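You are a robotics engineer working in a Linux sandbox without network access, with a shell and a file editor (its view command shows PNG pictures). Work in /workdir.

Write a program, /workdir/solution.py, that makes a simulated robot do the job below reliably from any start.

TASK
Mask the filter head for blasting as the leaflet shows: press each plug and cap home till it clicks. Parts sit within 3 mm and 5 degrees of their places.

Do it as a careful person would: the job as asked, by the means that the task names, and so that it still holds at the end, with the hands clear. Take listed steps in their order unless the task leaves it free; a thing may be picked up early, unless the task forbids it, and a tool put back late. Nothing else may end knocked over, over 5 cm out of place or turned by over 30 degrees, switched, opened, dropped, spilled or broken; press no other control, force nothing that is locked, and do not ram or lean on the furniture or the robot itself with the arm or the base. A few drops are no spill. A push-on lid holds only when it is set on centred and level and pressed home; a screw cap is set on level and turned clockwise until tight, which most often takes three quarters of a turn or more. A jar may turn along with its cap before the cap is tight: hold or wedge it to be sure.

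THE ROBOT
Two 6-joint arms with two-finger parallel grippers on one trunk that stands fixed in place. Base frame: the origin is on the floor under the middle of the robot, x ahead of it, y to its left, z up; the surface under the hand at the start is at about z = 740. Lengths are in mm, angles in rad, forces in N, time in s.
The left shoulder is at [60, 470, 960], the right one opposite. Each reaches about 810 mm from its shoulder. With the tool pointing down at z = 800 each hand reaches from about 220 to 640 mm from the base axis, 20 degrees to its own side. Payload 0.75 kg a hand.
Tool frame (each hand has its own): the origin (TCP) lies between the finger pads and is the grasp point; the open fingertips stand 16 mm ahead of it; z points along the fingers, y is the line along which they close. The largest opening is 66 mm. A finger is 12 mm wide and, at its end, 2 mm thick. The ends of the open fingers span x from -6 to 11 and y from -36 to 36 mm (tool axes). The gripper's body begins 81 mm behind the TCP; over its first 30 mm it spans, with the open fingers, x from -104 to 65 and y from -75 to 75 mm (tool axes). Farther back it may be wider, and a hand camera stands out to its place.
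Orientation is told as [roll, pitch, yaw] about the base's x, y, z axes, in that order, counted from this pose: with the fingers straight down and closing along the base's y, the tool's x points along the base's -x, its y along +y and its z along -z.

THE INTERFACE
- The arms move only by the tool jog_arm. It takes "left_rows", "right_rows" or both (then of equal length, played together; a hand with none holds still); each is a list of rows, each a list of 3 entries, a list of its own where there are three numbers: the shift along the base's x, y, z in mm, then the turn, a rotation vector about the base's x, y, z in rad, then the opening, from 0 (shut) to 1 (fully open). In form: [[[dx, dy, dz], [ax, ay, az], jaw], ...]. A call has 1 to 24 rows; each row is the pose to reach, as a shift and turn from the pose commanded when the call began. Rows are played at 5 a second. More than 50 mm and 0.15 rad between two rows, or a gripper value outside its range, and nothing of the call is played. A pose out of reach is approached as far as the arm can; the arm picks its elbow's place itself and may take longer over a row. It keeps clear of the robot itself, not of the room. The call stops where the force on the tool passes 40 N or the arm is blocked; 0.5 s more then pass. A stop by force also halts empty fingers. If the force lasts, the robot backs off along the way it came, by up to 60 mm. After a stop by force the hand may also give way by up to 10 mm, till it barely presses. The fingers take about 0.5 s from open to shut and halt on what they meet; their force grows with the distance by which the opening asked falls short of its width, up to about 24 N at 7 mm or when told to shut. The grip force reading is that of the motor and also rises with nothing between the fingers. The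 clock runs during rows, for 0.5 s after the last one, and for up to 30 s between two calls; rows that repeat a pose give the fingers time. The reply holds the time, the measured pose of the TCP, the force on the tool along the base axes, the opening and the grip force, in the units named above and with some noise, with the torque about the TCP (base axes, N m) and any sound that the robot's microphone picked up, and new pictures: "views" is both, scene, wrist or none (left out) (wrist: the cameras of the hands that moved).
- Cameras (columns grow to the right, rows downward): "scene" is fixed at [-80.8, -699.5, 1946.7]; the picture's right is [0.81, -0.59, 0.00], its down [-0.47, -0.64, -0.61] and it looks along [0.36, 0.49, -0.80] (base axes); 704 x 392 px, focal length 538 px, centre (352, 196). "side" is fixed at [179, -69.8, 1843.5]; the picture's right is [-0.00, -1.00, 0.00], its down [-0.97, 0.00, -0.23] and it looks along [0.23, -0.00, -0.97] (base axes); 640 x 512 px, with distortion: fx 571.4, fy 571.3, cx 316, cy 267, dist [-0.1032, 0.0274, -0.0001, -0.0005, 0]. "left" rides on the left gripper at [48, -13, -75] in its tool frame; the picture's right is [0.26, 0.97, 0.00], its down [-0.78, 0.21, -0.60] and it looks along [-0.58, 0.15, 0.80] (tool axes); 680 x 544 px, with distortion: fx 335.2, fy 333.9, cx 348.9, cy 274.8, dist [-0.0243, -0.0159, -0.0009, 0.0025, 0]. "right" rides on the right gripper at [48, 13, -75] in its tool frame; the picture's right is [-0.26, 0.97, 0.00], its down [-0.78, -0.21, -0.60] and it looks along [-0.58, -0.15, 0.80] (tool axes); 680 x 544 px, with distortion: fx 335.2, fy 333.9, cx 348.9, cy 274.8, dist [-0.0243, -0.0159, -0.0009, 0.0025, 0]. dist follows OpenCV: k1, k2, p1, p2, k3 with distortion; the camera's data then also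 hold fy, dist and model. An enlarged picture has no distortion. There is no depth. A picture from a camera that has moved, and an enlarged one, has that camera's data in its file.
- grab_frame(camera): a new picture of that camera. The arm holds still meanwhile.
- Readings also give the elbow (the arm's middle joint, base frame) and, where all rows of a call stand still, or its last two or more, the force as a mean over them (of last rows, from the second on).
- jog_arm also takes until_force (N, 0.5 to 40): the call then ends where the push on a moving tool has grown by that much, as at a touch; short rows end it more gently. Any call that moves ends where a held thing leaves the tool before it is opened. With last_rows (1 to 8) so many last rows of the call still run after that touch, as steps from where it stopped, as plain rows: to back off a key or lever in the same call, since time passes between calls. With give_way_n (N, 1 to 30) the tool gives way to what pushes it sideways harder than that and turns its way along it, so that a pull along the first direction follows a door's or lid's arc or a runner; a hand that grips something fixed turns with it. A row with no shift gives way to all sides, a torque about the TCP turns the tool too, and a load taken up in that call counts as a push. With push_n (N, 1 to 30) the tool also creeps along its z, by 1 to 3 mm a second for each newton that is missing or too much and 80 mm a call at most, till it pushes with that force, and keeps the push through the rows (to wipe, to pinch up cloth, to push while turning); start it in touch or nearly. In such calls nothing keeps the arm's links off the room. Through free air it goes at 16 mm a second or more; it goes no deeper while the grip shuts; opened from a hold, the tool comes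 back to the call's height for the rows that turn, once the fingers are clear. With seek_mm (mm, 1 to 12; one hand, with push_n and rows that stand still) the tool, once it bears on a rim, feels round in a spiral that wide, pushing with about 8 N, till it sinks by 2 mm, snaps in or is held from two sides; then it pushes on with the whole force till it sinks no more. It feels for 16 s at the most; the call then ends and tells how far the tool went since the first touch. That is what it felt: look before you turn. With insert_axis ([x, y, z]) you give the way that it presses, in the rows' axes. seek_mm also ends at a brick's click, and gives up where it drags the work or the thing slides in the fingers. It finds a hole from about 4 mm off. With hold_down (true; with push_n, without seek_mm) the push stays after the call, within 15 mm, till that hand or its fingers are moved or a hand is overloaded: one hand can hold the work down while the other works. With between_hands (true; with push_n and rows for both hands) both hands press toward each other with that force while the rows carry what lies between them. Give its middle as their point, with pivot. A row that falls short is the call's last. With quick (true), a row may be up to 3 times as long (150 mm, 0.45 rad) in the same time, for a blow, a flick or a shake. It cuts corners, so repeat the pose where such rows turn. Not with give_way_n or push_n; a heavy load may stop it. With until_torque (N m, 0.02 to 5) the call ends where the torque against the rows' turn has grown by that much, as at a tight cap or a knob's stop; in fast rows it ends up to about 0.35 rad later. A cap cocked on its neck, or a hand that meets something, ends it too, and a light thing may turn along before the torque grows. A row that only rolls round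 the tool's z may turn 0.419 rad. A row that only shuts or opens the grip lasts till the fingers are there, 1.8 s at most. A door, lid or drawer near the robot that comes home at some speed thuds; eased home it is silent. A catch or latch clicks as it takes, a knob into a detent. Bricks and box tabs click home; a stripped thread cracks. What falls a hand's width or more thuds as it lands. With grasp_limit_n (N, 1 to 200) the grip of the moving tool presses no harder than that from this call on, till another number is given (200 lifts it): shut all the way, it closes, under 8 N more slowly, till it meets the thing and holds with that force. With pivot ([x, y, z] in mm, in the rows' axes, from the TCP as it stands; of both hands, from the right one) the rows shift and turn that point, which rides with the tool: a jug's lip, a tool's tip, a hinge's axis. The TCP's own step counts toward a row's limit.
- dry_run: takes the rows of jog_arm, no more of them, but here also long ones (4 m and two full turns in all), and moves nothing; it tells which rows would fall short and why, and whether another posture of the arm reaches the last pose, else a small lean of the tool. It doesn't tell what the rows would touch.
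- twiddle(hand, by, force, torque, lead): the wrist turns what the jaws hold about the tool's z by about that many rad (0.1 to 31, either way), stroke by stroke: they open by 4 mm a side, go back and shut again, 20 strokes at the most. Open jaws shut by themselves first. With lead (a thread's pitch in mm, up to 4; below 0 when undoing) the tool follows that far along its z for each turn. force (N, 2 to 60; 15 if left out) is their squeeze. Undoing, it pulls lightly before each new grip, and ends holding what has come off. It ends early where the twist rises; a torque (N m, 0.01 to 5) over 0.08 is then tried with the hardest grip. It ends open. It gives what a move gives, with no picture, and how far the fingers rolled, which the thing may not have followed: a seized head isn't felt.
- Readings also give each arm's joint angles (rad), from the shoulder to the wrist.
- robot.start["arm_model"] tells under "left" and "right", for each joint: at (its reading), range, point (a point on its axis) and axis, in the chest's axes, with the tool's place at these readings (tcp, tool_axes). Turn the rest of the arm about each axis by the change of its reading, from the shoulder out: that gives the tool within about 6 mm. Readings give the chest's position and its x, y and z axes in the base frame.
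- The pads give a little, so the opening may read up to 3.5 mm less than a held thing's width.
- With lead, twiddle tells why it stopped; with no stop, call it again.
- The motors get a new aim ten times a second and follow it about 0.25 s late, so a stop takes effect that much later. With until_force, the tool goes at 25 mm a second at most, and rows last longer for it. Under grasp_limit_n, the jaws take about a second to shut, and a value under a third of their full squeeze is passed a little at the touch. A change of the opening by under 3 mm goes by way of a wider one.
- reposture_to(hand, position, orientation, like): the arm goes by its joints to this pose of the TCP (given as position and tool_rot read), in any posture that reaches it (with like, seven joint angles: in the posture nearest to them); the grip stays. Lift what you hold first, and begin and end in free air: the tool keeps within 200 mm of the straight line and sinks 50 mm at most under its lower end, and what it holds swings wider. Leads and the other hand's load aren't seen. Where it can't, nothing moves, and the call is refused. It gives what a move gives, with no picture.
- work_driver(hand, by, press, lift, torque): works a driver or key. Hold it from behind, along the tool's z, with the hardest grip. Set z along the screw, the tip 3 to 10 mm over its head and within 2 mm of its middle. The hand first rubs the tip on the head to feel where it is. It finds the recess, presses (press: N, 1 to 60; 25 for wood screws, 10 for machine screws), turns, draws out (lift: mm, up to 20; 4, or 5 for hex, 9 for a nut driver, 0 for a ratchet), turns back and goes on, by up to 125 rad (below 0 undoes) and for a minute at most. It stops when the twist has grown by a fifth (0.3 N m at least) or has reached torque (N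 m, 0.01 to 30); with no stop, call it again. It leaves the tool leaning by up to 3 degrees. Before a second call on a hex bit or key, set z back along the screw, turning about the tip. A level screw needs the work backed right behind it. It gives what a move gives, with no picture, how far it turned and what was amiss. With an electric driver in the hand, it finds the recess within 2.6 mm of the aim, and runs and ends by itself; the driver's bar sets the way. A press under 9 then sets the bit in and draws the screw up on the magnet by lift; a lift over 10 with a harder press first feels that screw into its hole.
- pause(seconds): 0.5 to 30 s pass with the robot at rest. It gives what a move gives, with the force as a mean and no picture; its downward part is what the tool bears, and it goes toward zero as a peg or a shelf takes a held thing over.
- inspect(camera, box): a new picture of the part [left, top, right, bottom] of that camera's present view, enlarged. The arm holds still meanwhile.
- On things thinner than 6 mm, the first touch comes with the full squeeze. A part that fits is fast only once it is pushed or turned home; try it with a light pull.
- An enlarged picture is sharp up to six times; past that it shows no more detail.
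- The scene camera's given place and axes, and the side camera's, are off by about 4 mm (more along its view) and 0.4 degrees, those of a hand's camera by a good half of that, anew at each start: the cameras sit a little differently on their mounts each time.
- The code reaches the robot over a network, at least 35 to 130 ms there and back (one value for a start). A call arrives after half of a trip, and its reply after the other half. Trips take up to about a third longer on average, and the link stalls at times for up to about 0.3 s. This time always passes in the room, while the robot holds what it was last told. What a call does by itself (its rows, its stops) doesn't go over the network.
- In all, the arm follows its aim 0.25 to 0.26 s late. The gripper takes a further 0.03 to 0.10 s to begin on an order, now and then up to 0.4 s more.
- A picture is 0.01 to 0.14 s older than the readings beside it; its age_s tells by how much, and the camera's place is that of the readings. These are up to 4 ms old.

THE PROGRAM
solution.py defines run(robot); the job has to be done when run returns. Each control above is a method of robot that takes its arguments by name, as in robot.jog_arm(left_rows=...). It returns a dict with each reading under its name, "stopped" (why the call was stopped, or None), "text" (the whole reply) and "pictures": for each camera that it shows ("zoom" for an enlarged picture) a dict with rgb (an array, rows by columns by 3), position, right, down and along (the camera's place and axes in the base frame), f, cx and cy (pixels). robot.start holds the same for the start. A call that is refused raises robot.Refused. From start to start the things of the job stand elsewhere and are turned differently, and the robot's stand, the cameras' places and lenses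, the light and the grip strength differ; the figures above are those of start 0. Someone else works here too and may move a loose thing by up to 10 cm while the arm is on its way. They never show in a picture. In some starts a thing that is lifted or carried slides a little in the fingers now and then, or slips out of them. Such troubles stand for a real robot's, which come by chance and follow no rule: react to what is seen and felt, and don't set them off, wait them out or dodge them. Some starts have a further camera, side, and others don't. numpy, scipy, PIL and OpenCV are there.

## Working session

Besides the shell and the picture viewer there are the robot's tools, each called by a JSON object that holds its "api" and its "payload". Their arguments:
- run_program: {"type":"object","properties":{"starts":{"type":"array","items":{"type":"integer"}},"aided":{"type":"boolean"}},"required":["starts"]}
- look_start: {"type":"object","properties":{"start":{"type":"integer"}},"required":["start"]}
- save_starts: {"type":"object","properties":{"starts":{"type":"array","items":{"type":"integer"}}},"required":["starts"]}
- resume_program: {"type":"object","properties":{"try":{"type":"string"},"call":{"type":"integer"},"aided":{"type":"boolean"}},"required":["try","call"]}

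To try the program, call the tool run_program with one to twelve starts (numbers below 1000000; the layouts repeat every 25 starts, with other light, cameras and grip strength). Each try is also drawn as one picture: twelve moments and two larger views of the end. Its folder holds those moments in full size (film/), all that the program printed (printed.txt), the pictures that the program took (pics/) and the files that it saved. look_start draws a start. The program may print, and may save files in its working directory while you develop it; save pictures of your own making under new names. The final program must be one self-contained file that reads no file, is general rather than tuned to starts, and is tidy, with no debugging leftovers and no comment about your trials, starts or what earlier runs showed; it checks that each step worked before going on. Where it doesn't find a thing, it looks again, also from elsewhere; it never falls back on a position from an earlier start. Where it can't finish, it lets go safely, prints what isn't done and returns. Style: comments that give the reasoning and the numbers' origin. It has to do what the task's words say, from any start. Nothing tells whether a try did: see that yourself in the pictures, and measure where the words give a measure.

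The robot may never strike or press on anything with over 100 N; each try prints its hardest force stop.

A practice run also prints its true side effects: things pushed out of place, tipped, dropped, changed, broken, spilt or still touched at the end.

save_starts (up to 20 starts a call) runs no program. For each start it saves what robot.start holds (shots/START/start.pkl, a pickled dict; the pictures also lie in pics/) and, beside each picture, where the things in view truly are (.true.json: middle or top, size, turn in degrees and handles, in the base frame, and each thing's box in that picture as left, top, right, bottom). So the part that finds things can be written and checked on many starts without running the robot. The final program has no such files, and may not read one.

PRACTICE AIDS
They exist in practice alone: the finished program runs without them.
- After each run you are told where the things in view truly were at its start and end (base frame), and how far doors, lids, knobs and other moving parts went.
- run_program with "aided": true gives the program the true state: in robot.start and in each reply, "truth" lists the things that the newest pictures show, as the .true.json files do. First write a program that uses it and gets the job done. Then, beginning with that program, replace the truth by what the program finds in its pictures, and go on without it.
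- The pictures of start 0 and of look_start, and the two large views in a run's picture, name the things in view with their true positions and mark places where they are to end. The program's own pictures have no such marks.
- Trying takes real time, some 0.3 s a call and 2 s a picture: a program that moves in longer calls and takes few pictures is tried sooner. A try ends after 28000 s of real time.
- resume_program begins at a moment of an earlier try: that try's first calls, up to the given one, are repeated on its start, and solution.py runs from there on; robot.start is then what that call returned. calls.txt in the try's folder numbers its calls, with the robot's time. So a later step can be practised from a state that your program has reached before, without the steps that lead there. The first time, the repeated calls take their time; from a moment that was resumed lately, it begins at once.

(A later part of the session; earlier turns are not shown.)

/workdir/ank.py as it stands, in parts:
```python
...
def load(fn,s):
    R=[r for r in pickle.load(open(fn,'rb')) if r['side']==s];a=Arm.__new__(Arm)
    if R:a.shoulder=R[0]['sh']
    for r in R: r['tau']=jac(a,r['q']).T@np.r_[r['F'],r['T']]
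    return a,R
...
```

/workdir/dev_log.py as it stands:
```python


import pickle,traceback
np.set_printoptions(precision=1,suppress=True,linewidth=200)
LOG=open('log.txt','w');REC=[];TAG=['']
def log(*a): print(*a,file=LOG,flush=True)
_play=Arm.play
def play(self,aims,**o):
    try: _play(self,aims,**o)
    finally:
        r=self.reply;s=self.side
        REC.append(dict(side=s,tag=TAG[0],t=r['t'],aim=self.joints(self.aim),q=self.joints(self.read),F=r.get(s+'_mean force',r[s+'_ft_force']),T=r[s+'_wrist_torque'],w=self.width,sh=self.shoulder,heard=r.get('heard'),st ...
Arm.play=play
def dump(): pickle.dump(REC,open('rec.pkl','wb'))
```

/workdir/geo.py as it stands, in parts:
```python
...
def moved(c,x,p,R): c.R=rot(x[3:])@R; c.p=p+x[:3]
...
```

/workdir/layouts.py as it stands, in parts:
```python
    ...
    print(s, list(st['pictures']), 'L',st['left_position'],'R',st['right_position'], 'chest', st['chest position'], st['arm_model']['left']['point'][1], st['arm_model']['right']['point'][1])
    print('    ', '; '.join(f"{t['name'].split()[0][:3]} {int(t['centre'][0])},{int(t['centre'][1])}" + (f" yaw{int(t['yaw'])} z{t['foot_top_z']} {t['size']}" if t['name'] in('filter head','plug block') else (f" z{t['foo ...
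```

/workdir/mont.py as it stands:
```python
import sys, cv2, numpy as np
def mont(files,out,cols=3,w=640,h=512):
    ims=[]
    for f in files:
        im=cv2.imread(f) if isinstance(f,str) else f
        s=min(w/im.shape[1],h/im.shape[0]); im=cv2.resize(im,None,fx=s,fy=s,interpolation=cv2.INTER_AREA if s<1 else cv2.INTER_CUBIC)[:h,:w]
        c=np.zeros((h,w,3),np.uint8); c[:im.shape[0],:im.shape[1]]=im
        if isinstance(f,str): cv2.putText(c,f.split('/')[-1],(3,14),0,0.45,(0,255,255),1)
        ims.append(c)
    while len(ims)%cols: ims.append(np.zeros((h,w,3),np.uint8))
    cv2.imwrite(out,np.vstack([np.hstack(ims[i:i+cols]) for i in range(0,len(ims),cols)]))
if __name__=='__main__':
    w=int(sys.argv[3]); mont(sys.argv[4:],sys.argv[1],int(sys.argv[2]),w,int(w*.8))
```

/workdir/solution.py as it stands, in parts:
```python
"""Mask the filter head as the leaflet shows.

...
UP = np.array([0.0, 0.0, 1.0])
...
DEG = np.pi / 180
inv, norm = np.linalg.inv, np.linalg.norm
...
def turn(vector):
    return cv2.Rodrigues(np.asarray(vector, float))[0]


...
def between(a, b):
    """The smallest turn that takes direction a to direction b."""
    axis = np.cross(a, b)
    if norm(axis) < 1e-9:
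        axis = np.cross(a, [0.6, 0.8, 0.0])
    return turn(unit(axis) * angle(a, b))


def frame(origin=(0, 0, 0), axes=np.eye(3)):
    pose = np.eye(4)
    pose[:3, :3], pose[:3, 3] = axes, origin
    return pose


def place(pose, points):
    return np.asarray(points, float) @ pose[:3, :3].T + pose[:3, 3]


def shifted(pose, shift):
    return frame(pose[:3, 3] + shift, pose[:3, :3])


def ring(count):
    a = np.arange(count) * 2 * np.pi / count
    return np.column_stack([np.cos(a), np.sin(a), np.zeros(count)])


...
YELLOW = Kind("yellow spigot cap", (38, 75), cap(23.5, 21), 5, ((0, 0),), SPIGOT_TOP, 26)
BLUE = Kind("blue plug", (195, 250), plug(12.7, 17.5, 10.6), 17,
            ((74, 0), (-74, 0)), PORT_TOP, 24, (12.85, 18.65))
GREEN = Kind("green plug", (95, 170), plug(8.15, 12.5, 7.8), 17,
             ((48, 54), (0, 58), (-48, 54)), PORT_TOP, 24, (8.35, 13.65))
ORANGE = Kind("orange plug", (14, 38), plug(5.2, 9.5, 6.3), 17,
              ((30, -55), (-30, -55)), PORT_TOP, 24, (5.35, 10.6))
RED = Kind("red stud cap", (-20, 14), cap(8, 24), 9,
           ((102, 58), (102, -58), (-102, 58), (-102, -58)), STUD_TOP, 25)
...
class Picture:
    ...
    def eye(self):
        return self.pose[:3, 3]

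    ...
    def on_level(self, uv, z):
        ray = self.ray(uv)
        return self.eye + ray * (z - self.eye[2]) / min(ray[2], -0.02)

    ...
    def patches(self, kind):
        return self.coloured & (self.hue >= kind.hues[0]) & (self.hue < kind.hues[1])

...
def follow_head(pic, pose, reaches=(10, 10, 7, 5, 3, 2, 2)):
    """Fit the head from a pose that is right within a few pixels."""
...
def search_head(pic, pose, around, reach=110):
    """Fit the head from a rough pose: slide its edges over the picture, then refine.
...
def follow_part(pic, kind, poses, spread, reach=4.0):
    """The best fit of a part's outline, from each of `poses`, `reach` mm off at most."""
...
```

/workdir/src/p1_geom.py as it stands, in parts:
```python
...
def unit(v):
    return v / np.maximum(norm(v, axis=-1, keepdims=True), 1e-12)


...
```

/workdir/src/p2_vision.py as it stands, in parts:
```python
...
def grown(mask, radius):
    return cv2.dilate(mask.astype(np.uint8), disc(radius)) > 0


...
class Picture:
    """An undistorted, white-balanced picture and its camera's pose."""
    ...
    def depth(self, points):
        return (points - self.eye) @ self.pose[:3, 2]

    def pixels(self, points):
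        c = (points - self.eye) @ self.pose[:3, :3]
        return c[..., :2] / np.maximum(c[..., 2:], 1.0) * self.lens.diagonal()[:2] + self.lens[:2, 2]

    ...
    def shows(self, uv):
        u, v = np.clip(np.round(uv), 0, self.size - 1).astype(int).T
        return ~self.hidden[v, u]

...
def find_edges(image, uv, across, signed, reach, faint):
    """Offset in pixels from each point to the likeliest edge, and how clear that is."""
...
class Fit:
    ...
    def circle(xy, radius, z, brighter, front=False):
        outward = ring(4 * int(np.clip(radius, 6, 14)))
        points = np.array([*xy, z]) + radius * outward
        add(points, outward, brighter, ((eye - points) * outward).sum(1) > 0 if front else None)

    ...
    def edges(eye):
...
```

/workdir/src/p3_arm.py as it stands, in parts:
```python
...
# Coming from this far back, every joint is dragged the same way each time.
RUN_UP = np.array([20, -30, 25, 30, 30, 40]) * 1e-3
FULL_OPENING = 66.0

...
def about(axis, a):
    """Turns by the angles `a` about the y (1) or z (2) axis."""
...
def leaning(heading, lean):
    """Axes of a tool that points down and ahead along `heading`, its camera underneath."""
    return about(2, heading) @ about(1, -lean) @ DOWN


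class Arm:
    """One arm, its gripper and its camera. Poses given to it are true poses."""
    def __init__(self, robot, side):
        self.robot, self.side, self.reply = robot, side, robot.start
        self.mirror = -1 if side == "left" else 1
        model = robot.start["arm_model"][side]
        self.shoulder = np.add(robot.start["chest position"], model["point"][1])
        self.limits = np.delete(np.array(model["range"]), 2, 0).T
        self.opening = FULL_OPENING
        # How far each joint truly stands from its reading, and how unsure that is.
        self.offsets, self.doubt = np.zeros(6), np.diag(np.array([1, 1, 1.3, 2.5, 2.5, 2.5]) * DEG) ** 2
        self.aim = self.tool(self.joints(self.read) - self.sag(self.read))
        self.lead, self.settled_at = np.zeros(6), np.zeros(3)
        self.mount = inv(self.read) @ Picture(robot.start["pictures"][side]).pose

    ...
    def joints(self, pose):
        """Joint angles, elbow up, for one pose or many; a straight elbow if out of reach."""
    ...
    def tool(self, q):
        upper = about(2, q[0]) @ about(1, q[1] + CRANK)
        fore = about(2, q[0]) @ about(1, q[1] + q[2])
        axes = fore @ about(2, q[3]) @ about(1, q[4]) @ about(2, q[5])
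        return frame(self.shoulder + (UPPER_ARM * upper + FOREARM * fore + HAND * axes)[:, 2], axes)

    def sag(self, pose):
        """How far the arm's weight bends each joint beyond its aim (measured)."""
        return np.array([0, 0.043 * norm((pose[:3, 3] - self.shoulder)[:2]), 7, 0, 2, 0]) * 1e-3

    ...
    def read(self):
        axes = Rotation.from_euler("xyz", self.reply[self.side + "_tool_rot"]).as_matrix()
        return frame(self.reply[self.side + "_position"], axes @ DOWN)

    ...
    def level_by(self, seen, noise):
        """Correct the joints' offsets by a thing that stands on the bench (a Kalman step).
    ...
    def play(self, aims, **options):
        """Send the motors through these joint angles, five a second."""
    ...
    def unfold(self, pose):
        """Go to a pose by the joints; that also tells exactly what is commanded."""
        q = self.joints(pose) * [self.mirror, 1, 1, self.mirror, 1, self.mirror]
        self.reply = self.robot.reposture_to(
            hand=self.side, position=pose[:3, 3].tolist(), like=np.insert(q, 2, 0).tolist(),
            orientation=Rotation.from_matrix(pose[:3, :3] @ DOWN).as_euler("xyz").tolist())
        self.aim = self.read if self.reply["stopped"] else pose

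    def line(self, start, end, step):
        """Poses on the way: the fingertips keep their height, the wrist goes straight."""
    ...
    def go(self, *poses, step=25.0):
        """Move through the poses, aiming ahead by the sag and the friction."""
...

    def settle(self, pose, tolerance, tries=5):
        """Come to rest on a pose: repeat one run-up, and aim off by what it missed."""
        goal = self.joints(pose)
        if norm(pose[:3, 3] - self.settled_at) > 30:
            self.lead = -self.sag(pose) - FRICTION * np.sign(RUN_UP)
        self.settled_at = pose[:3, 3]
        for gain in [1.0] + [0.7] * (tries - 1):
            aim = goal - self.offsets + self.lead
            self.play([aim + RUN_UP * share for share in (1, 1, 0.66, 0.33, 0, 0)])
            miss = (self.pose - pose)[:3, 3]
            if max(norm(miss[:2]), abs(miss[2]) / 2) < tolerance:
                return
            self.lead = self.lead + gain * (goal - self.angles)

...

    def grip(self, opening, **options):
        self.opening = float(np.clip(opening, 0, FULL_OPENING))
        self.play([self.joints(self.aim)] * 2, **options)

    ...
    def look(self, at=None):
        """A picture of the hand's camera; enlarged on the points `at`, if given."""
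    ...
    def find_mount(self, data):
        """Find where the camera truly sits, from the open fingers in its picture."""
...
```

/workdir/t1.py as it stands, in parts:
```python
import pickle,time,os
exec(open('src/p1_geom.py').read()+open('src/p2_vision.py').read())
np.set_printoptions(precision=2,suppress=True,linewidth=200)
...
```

```bash
cd /workdir
python3 - <<'E'
s=open('src/p3_arm.py').read()
s=s.replace('''RUN_UP = np.array([20, -30, 25, 30, 30, 40]) * 1e-3
''','''RUN_UP = np.array([15, 10, -20, 25, 25, 30]) * 1e-3
STIFFNESS = np.array([70, 235, 225, 80, 88, 15]) * 1e3  # N mm / rad, measured on the bench
''')
a=s.index('    def settle(');b=s.index('    def grip(')
s=s[:a]+'''    def alight(self, pose, height=20.0):
        """Come straight down onto a pose; give how far it was missed.

        Friction leaves the joints off their aim, but by the same amount after the
        same run-up. So each descent aims off by what the ones before it missed.
        """
        first = norm(pose[:2, 3] - self.spot) > 25
        if first:
            self.lead = -0.3 * self.sag(pose) - [0.0046, 0, 0, 0.003, 0.003, 0.003]
        self.spot = pose[:2, 3]
        heights = [height, height, *np.arange(height - 7, 6, -6.5), 3, 0, 0]
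        run_up = [1, 1, 0.3] + [0] * len(heights)
        self.play([self.joints(shifted(pose, UP * h)) - self.offsets + self.lead + RUN_UP * share
                   for h, share in zip(heights, run_up)])
        miss = (self.pose - pose)[:3, 3]
        # A hand that ends well above the pose was held up by something, not by friction.
        reached = shifted(pose, UP * miss[2] * (miss[2] > 2))
        self.trail = self.joints(self.aim) - self.joints(pose)
        self.lead = self.lead + (0.9 if first else 0.6) * (self.joints(reached) - self.angles)
        return miss

    def settle(self, pose, tolerance, height=20.0):
        for _ in range(5):
            miss = self.alight(pose, height)
            if max(norm(miss[:2]), abs(miss[2]) / 2) < tolerance:
                break

    def glide(self, poses, push=0.0, point=(0, 0, 0)):
        """After a descent, go on through the poses, bearing down with `push` N on a point.

        Each joint is aimed off by what that force bends it, so none of it acts sideways.
        """
        aims = []
        for pose in poses:
            q = self.joints(pose)
            levers = [(place(self.tool(q + d), point) - place(pose, point))[2] / 1e-4
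                      for d in 1e-4 * np.eye(6)]
            aims.append(q + self.trail - push * np.array(levers) / STIFFNESS)
        self.play(aims + aims[-1:])

'''+s[b:]
s=s.replace("self.lead, self.settled_at = np.zeros(6), np.zeros(3)","self.lead, self.trail, self.spot = np.zeros(6), np.zeros(6), np.zeros(2)")
open('src/p3_arm.py','w').write(s)
E
cat > exp_ins.py <<'E'
def truth_head(robot):
    t=[t for t in robot.start['truth'] if t['name']=='filter head'][0]
    return frame([*t['centre'][:2],740],turn(UP*t['yaw']*DEG))
def tr(a,kind,near):
    T=[t for t in a.reply.get('truth',[]) if t['name'].split()[0]==kind.name.split()[0]]
    if not T: return None
    t=min(T,key=lambda t:norm(np.array(t['centre'])-near));return t['centre'],t['tilt'],t['foot_top_z'][0],[t['centre'][:2] for t in a.reply['truth'] if t['name']=='filter head']
PAD=np.array([3.5,0,12.])
def grasp(foot,kind,R):
    low=min((R@np.array([x,0,16.]))[2] for x in(-1.5,8.5))
    p=foot-R@PAD;p[2]=foot[2]+kind.grip_z-low
    return frame(p,R)
def box(pose,kind,m=14):
    return place(pose,np.vstack([ring(8)*(kind.radius+m)+UP*z for z in(-m/2,kind.height+m/2)]))
def st(a): return 'F',np.array(a.reply.get(a.side+'_mean force',a.reply[a.side+'_ft_force'])),'w',a.width,a.reply.get('heard') or ''
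def one(a,kind,xy,H,seat,lean):
    foot=np.array([*xy,740.]);d=foot-a.shoulder;R=leaning(np.arctan2(d[1],d[0]),lean*DEG)
    a.opening=min(66,kind.grip_width+30)
    g=grasp(foot,kind,R);a.go(shifted(g,UP*110),shifted(g,UP*50))
    pic=a.look();m=pic.patches(kind);n,lab,stt,cen=cv2.connectedComponentsWithStats(m.astype(np.uint8))
    c=min([pic.on_level(cen[i],740+kind.height/2) for i in range(1,n) if stt[i,4]>100],key=lambda p:norm(p-foot))
    f=follow_part(pic,kind,[frame([*c[:2],740])],(15,.06),6);P=a.level_by(f.pose,(2,1.5*DEG))
    g=grasp(P[:3,3],kind,R);up=kind.height-kind.grip_z+6
    a.alight(shifted(g,UP*up));pic=a.look(box(P,kind))
    f=follow_part(pic,kind,[P],(15,.06),4);P=a.level_by(f.pose,(1,1*DEG));g=grasp(P[:3,3],kind,R)
    a.settle(shifted(g,UP*up),1.)
    a.glide([shifted(g,UP*up*s) for s in(.7,.4,.15,0)]);log(kind.name,'at',(g-a.pose)[:3,3])
    a.grip(0)
    held=inv(a.pose)@P;held[1,3]=0
    a.go(shifted(a.pose,UP*70))
    pic=a.look(box(a.pose@held,kind));f=follow_part(pic,kind,[a.pose@held],(5,.2),4);h2=inv(a.pose)@f.pose
    log(' held %.2f'%f.share,held[:3,3],h2[:3,3],held[:3,2]/DEG,h2[:3,2]/DEG,a.width,a.reply[a.side+'_gripper_force']);held=h2
    S=place(H,[*seat,kind.entry_z]);d=S-a.shoulder;R=leaning(np.arctan2(d[1],d[0]),lean*DEG);Q=about(2,np.arctan2(d[1],d[0]))
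    def over(H,z):
        R2=between(R@held[:3,2],H[:3,2])@R
        return frame(place(H,[*seat,z])-R2@held[:3,3],R2)
    def err(): return ((a.pose@held)[:3,3]-place(H,[*seat,0]))@Q
    a.go(over(H,85),over(H,kind.entry_z+25));pic=a.look();f=search_head(pic,H,S);H=a.level_by(f.pose,(1,.3*DEG))
    a.alight(over(H,kind.entry_z+5));pic=a.look();f=follow_head(pic,H);H=a.level_by(f.pose,(1,.3*DEG))
    log(' head %.2f %d'%(f.share,f.hits),err(),tr(a,kind,S))
    a.settle(over(H,kind.entry_z+4),.7);log(' hover',err())
    a.glide([over(H,kind.entry_z+z) for z in(2,0,-2,-4,-6)]);log(' in',err(),*st(a))
    for F in(2,3,4,5,6,8,10,12,14,16,18,20,22,24,26,28):
        a.glide([over(H,err()[2])],F,PAD);log('  F',F,err(),(np.array(st(a)[1])@Q),*st(a)[3:])
        if a.reply.get('heard') or err()[2]<kind.home_z-4:break
    snap=a.reply.get('heard');a.glide([over(H,err()[2])]);a.look();log(' pressed',tr(a,kind,S))
    a.grip(min(66,kind.grip_width+16))
    a.go(shifted(a.pose,UP*30));pic=a.look();f=follow_head(pic,H);fp=follow_part(pic,kind,[f.pose@frame([*seat,kind.home_z])],(4,.1),4);rel=inv(f.pose)@fp.pose
    log(' after',tr(a,kind,S),'%.2f %.2f'%(f.share,fp.share),rel[:3,3]-[*seat,0],rel[:2,2]/DEG)
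    if not snap:
        H=a.level_by(f.pose,(1,.3*DEG));TIP=np.array([8.5,0,16]);top=rel[2,3]+kind.height
        def on(z): return frame(place(H,[*seat,z])-R@TIP,R)
        def e2(): return (place(a.pose,TIP)-place(H,[*seat,kind.height]))@Q
        a.grip(0);a.settle(on(top+4),1.);a.glide([on(top+z) for z in(2,0,-1)])
        for F in(2,5,8,10,12,14,16,18,20,22,24,26,28,30):
            a.glide([on(e2()[2]+kind.height)],F,TIP);log('  top F',F,e2(),(np.array(st(a)[1])@Q),*st(a)[3:])
            if a.reply.get('heard') or e2()[2]<kind.home_z-4:break
        a.go(shifted(a.pose,UP*15));pic=a.look();f=follow_head(pic,H);fp=follow_part(pic,kind,[f.pose@frame([*seat,kind.home_z])],(4,.1),4);rel=inv(f.pose)@fp.pose
        log(' after2',tr(a,kind,S),'%.2f %.2f'%(f.share,fp.share),rel[:3,3]-[*seat,0],rel[:2,2]/DEG)
    a.go(shifted(a.pose,UP*60))
def run(robot):
    L,R=arms=[Arm(robot,s) for s in('left','right')];H=truth_head(robot)
    park={a:frame([300,a.shoulder[1],1000],leaning(0,10*DEG)) for a in arms}
    for a in arms: a.find_mount(robot.start['pictures'][a.side]); a.unfold(park[a])
    for a,kind,xy,i,lean in[(R,YELLOW,(586,-255),0,25),(R,RED,(470,-519),0,15),(L,BLUE,(548,365),0,25),(L,GREEN,(377,285),0,30),(R,ORANGE,(619,-91),0,38)]:
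        try: one(a,kind,xy,H,kind.seats[i],lean)
        except Exception as e: log(traceback.format_exc())
        a.go(shifted(a.pose,UP*40),park[a])
    dump()
E
cat src/p[123]*.py dev_log.py exp_ins.py > solution.py
```

```text
(no output)
```

{"api": "run_program", "payload": {"starts": [0], "aided": true}}

```text
start 0: the program crashed; ended at 154 s after 104 calls; force stops 0; side effects: none; picture: runs/016_start0/film.png
truly, at the start (base frame, mm): filter head middle [455.0, -17.0, 761.0], turned 171.0 degrees; yellow spigot cap middle [586.0, -255.0, 750.0], turned 173.0 degrees; blue masking plug middle [548.0, 365.0, 756.0], turned 63.0 degrees; blue masking plug middle [360.0, 178.0, 756.0], turned -175.0 degrees; green masking plug middle [377.0, 285.0, 756.0], turned -27.0 degrees; green masking plug middle [637.0, 336.0, 756.0], turned -76.0 degrees; green masking plug middle [673.0, 257.0, 756.0], turned 12.0 degrees; orange masking plug middle [619.0, -91.0, 756.0], turned -23.0 degrees; orange masking plug middle [670.0, 116.0, 756.0], turned 106.0 degrees; red stud cap middle [517.0, -142.0, 752.0], turned 88.0 degrees; red stud cap middle [470.0, -519.0, 752.0], turned 52.0 degrees; red stud cap middle [555.0, -418.0, 752.0], turned -112.0 degrees; red stud cap middle [417.0, -260.0, 752.0], turned -158.0 degrees; plug block middle [536.0, 232.0, 749.0], turned -90.0 degrees
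truly, at the end (base frame, mm): filter head middle [455.0, -17.0, 761.0], turned 171.0 degrees; yellow spigot cap middle [455.0, -17.0, 777.0], turned -159.0 degrees; blue masking plug middle [382.0, -5.0, 781.0], turned 20.0 degrees; blue masking plug middle [360.0, 178.0, 756.0], turned -175.0 degrees; green masking plug middle [377.0, 285.0, 756.0], turned -27.0 degrees; green masking plug middle [637.0, 336.0, 756.0], turned -76.0 degrees; green masking plug middle [673.0, 257.0, 756.0], turned 12.0 degrees; orange masking plug middle [619.0, -91.0, 756.0], turned -23.0 degrees; orange masking plug middle [670.0, 116.0, 756.0], turned 106.0 degrees; red stud cap middle [517.0, -142.0, 752.0], turned 88.0 degrees; red stud cap middle [345.0, -58.0, 777.0], turned 114.0 degrees; red stud cap middle [555.0, -418.0, 752.0], turned -112.0 degrees; red stud cap middle [417.0, -260.0, 752.0], turned -158.0 degrees; plug block middle [536.0, 232.0, 749.0], turned -90.0 degrees
Traceback (most recent call last):
  File "solution.py", line 810, in run
    a.go(shifted(a.pose,UP*40),park[a])
    ~~~~^^^^^^^^^^^^^^^^^^^^^^^^^^^^^^^
  File "solution.py", line 635, in go
    self.play([b - self.sag(p) + FRICTION * np.tanh((b - a) / 0.005)
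    ~~~~~~~~~^^^^^^^^^^^^^^^^^^^^^^^^^^^^^^^^^^^^^^^^^^^^^^^^^^^^^^^
  File "solution.py", line 737, in play
    try: _play(self,aims,**o)
         ~~~~~^^^^^^^^^^^^^^^
  File "solution.py", line 603, in play
    self.reply = self.robot.jog_arm(**{self.side + "_rows": rows}, **options)
                 ~~~~~~~~~~~~~~~~~~^^^^^^^^^^^^^^^^^^^^^^^^^^^^^^^^^^^^^^^^^^
Refused: row 2 steps farther than a row can; nothing moved
```

```bash
cd /workdir && cat $(ls -d runs/* | tail -1)/log.txt | tr -s ' ' | cut -c1-300
```

```text
yellow spigot cap at [1.3 0.1 0.9]
 held 0.92 [ 6.4 0. 21.3] [ 6.6 -0.3 21.7] [-24.2 0.4 -51.9] [-24.4 0.6 -51.8] 45.9 23.7
 head 0.44 376 [-0.6 0.1 45.2] ([455.0, -17.0, 796.0], 0, 785.0, [[455.0, -17.0]])
 hover [-0. -0.1 44.8]
 in [ 0.3 -0.4 34.5] F [0.9 2.2 2.9] w 45.9 
 F 2 [-0.3 -0.4 31.4] [2. 0.7 3. ] 45.9 
 F 3 [-0.6 -0.2 28.7] [0.2 0.4 3.1] 45.9 
 F 4 [-0.2 -0.3 27. ] [1.3 0.8 7.2] 45.9 
 F 5 [ 0. -0.4 26.9] [-4.4 0.2 10.6] 45.9 
 F 6 [ 0.2 -0.6 26.9] [-3. 0.6 11.1] 45.9 
 F 8 [ 0.2 -0.1 25.8] [ 0.6 1. 11.8] 45.9 snap
 pressed ([455.0, -17.0, 777.0], 0, 766.0, [[455.0, -17.0]])
 after ([455.0, -17.0, 777.0], 0, 766.0, [[455.0, -17.0]]) 0.48 0.82 [-0.4 -0.7 25.3] [-0. 0.6]
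red stud cap at [ 0.5 0.2 -0.6]
 held 0.90 [ 6.5 0. 25.8] [ 7. -0.3 24.8] [-15. -0.1 -55.3] [-14.6 0.3 -55.4] 14.9 23.5
 head 0.87 282 [ 1. -0.2 47.9] ([346.0, -57.0, 800.0], 0, 788.0, [[455.0, -17.0]])
 hover [-0.2 -0.3 47.7]
 in [-0.3 -0.7 37.3] F [-0.1 1.6 2.8] w 14.9 
 F 2 [-0.6 -0.3 36.2] [1.1 1.4 3.1] 14.9 
 F 3 [-0.4 -0.5 34.4] [2. 1.6 3.2] 14.9 
 F 4 [-0.8 -0.2 31.5] [1.7 1.2 3.4] 14.9 
 F 5 [-0.6 -0.2 28.7] [2.5 1.5 3.4] 14.9 
 F 6 [-0.5 -0.2 26.2] [1.2 0.4 5.3] 14.9 
 F 8 [-0.4 -0.2 25.3] [-0.3 1.3 10.3] 14.9 snap
 pressed ([345.0, -58.0, 777.0], 0, 765.0, [[455.0, -17.0]])
 after ([345.0, -58.0, 777.0], 0, 765.0, [[455.0, -17.0]]) 0.86 0.78 [-0.6 -1.1 23.1] [-0.6 -0.6]
blue plug at [-0.3 0.4 -0.3]
 held 0.87 [13.1 0. 32. ] [12.9 0.3 31.9] [-24. -0.1 -52. ] [-23.3 -0. -52.4] 20.8 24.2
 head 0.70 401 [-0.8 -0.7 38.8] ([381.0, -4.0, 795.0], 2, 778.0, [[455.0, -17.0]])
 hover [-0.3 1. 38.9]
 in [ 0.4 0.3 30.7] F [ 1.2 -0.4 2.1] w 20.8 
 F 2 [ 0.3 0.3 30.4] [0.1 0.7 2.3] 20.8 
 F 3 [ 0.4 0.2 30.2] [2.1 0.8 2.2] 20.8 
 F 4 [ 0.2 0.4 28.9] [2.5 1.2 3.4] 20.8 
 F 5 [ 0.2 0.4 27.7] [3.3 0.2 3.2] 20.8 
 F 6 [ 0.2 0.3 25.7] [6.9 0. 2.9] 20.8 
 F 8 [ 0.4 0.3 24.5] [-0.8 0.1 7.7] 20.8 snap
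 pressed ([382.0, -5.0, 781.0], 0, 765.0, [[455.0, -17.0]])
 after ([382.0, -5.0, 781.0], 0, 765.0, [[455.0, -17.0]]) 0.73 0.76 [-1.3 0.9 22.9] [-0.7 0.9]
green plug at [ -7.8 24.7 -55.2]
Traceback (most recent call last):
 File "solution.py", line 808, in run
 try: one(a,kind,xy,H,kind.seats[i],lean)
 ~~~^^^^^^^^^^^^^^^^^^^^^^^^^^^^^^^^
 File "solution.py", line 772, in one
 a.go(shifted(a.pose,UP*70))
 ~~~~^^^^^^^^^^^^^^^^^^^^^^^
 File "solution.py", line 635, in go
 self.play([b - self.sag(p) + FRICTION * np.tanh((b - a) / 0.005)
 ~~~~~~~~~^^^^^^^^^^^^^^^^^^^^^^^^^^^^^^^^^^^^^^^^^^^^^^^^^^^^^^^
 File "solution.py", line 737, in play
 try: _play(self,aims,**o)
 ~~~~~^^^^^^^^^^^^^^^
 File "solution.py", line 603, in play
 self.reply = self.robot.jog_arm(**{self.side + "_rows": rows}, **options)
 ~~~~~~~~~~~~~~~~~~^^^^^^^^^^^^^^^^^^^^^^^^^^^^^^^^^^^^^^^^^^
Refused: row 2 steps farther than a row can; nothing moved
```

```bash
cd /workdir
cat > rect.py <<'E'
import pickle,sys,json
exec(''.join(open(f).read() for f in ['src/p1_geom.py','src/p2_vision.py']))
from mont import mont
def rect(data,z,mm=3):
    pic=Picture(data);rgb=np.asarray(data['rgb'])
    if 'dist' in data: rgb=cv2.undistort(rgb,pic.lens,np.array(data['dist'],float))
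    x,y=np.meshgrid(np.arange(1050,100,-mm),np.arange(800,-800,-mm),indexing='ij')
    uv=pic.pixels(np.dstack([x,y,x*0+z]).astype(float)).astype(np.float32)
    return cv2.remap(rgb[...,::-1].copy(),uv[...,0],uv[...,1],cv2.INTER_LINEAR)
if __name__=='__main__':
    ims=[]
    for s in sys.argv[3:]:
        st=pickle.load(open('shots/%s/start.pkl'%s,'rb'));im=rect(st['pictures'][sys.argv[1]],float(sys.argv[2]))
        for x in(600,700,800,900):cv2.line(im,(0,(1050-x)//3),(150,(1050-x)//3),(0,255,255))
        for y in(400,500,600):cv2.line(im,((800-y)//3,0),((800-y)//3,160),(0,255,255))
        cv2.putText(im,s,(5,300),0,.6,(0,255,255));ims.append(im)
    mont(ims,'v/m1.png',3,534,317)
E
python3 rect.py side 864 0 1 2 3 4 5 13 17 24; python3 - <<'E'
import json,glob
for s in range(25):
    T={}
    for f in glob.glob('/workdir/shots/%d/pics/*.true.json'%s):
        for t in json.load(open(f))['things']: T[(t['name'],tuple(t['centre']))]=t
    b=[t for t in T.values() if t['name']=='plug block']
    print(s,b[0]['centre'][0] if b else None,[(t['name'][0],*map(int,t['centre'][:2])) for t in T.values() if t['centre'][0]>560 and t['centre'][1]>300],end=' | ')
E
```

```text
0 536.0 [('g', 637, 336)] | 1 486.0 [('g', 610, 500)] | 2 536.0 [('g', 668, 397)] | 3 486.0 [] | 4 486.0 [('g', 682, 375)] | 5 486.0 [('b', 606, 375), ('b', 705, 432), ('g', 622, 449)] | 6 515.0 [] | 7 536.0 [('g', 717, 366), ('g', 639, 454)] | 8 536.0 [('o', 664, 397)] | 9 486.0 [] | 10 486.0 [('g', 699, 350), ('g', 589, 443), ('o', 628, 392)] | 11 486.0 [] | 12 486.0 [] | 13 486.0 [] | 14 486.0 [] | 15 536.0 [] | 16 536.0 [('g', 678, 490), ('o', 632, 442), ('o', 652, 317)] | 17 486.0 [('b', 605, 320)] | 18 486.0 [('b', 626, 307), ('g', 615, 387)] | 19 536.0 [] | 20 486.0 [] | 21 536.0 [('g', 725, 364),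 ('g', 661, 540)] | 22 486.0 [('b', 583, 415)] | 23 496.0 [] | 24 486.0 [('b', 563, 350)] | 
```

View /workdir/v/m1.png

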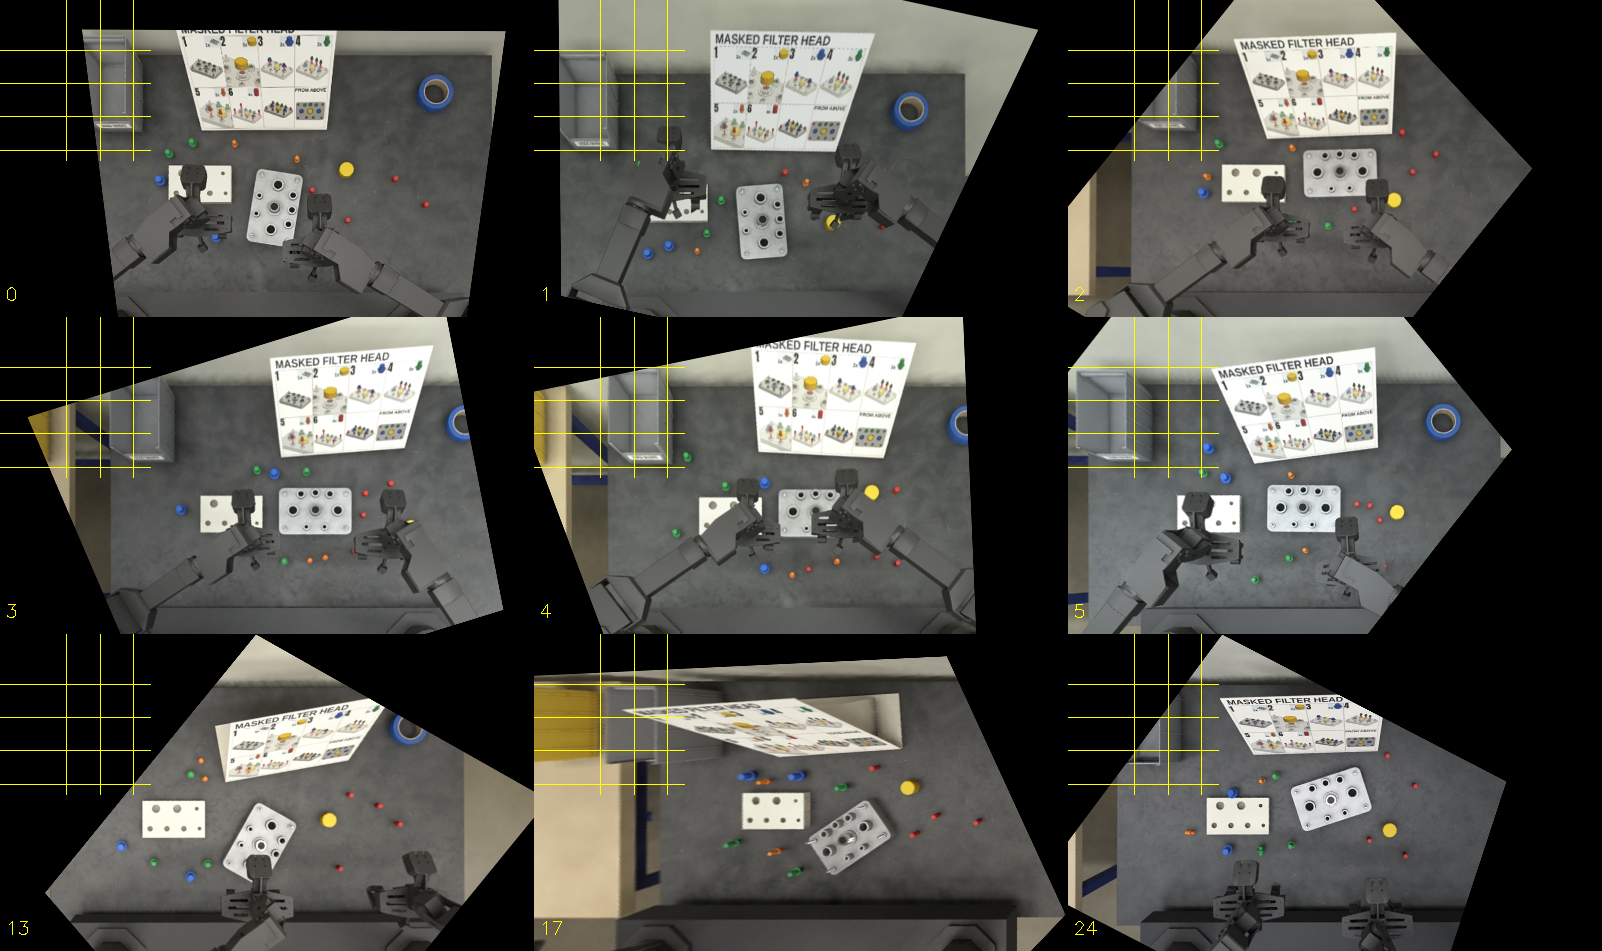

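```bash
cd /workdir && cat > lib.py <<'E'
import pickle,glob,sys,json,time,os
exec(''.join(open(f).read() for f in sorted(glob.glob('/workdir/src/p*.py'))))
from mont import mont
np.set_printoptions(precision=1,suppress=True,linewidth=200)
def data_of(png):
    d=json.load(open(png[:-4]+'.json'));d['rgb']=cv2.imread(png)[...,::-1].copy();return d
def bgr(data):
    pic=Picture(data);rgb=np.asarray(data['rgb'])
    if 'dist' in data: rgb=cv2.undistort(rgb,pic.lens,np.array(data['dist'],float))
    return rgb[...,::-1].copy()
def overlay(im,pic,image,edges,pose,faint=.008,near=1.):
    p,t,s=edges(place(inv(pose),pic.eye));p=place(pose,p);k=(pic.depth(p)>10)&pic.shows(pic.pixels(p));p,t,s=p[k],t[k],s[k]
    if len(p)==0: return im
    n=unit(np.cross(t@pose[:3,:3].T,p-pic.eye)@pic.pose[:3,:2]);o,c=find_edges(image,pic.pixels(p),n,s,max(3,2*near),faint)
    for uv,a,b in zip(pic.pixels(p),o,c): cv2.circle(im,tuple(np.round(uv).astype(int)),1,(255,0,0) if b<.5 else (0,255,0) if abs(a)<near else (0,0,255),-1)
    return im
def shot(s):
    st=pickle.load(open('/workdir/shots/%s/start.pkl'%s,'rb'));T={};V={}
    for f in glob.glob('/workdir/shots/%s/pics/*.true.json'%s):
        V[f.split('_')[-1].split('.')[0]]=th=json.load(open(f))['things']
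        for t in th: T[(t['name'],tuple(t['centre']))]=t
    return st,list(T.values()),V
SHOTS=sorted(int(s) for s in os.listdir('/workdir/shots'))
E
cat runs/016_start0/pics/0*right.json | head -c 600; ls runs/016_start0/pics | grep png | tr '\n' ' '
cat > t2.py <<'E'
from lib import *
H=frame([455,-17,740],turn(UP*171*DEG));ims=[]
for f in sys.argv[1:]:
    d=data_of(f);pic=Picture(d);fit=search_head(pic,H,pic.on_level((340,150),775));print(fit.share,fit.hits)
    pic.hidden|=grown(pic.coloured,3)
    ims.append(overlay(bgr(d),pic,pic.grey,head_edges,fit.pose)[:330])
mont(ims,'v/m1.png',1,1360,660)
E
python3 t2.py runs/012_start0/pics/026_right.png runs/012_start0/pics/023_right.png
```

```text
{"position": [212.0, -116.2, 1151.6], "right": [0.2497, 0.9681, -0.0217], "down": [0.7839, -0.1889, 0.5914], "along": [0.5684, -0.1647, -0.8061], "f": 335.2, "cx": 348.9, "cy": 274.8, "fy": 333.9, "dist": [-0.0243, -0.0159, -0.0009, 0.0025, 0], "model": "radial", "age_s": 0.027}{"position": [510.1, -274.8, 863.2], "right": [-0.1471, 0.9831, 0.1088], "down": [0.4942, -0.0223, 0.8691], "along": [0.8569, 0.1815, -0.4826], "f": 335.2, "cx": 348.9, "cy": 274.8, "fy": 333.9, "dist": [-0.0243, -0.0159, -0.0009, 0.0025, 0], "model": "radial", "age_s": 0.049}{"position": [393.6, -73.1, 874.2], "right":000_left.png 000_right.png 000_scene.png 000_side.png 005_right.png 007_zoom.png 013_zoom.png 016_right.png 018_right.png 030_right.png 034_right.png 039_right.png 042_zoom.png 049_zoom.png 052_right.png 054_right.png 066_right.png 070_right.png 075_left.png 078_zoom.png 084_zoom.png 086_left.png 089_left.png 105_left.png 109_left.png 114_left.png 116_zoom.png 0.3881464579019202 386.5938720703125
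0.40655265039841415 407.7723083496094
```

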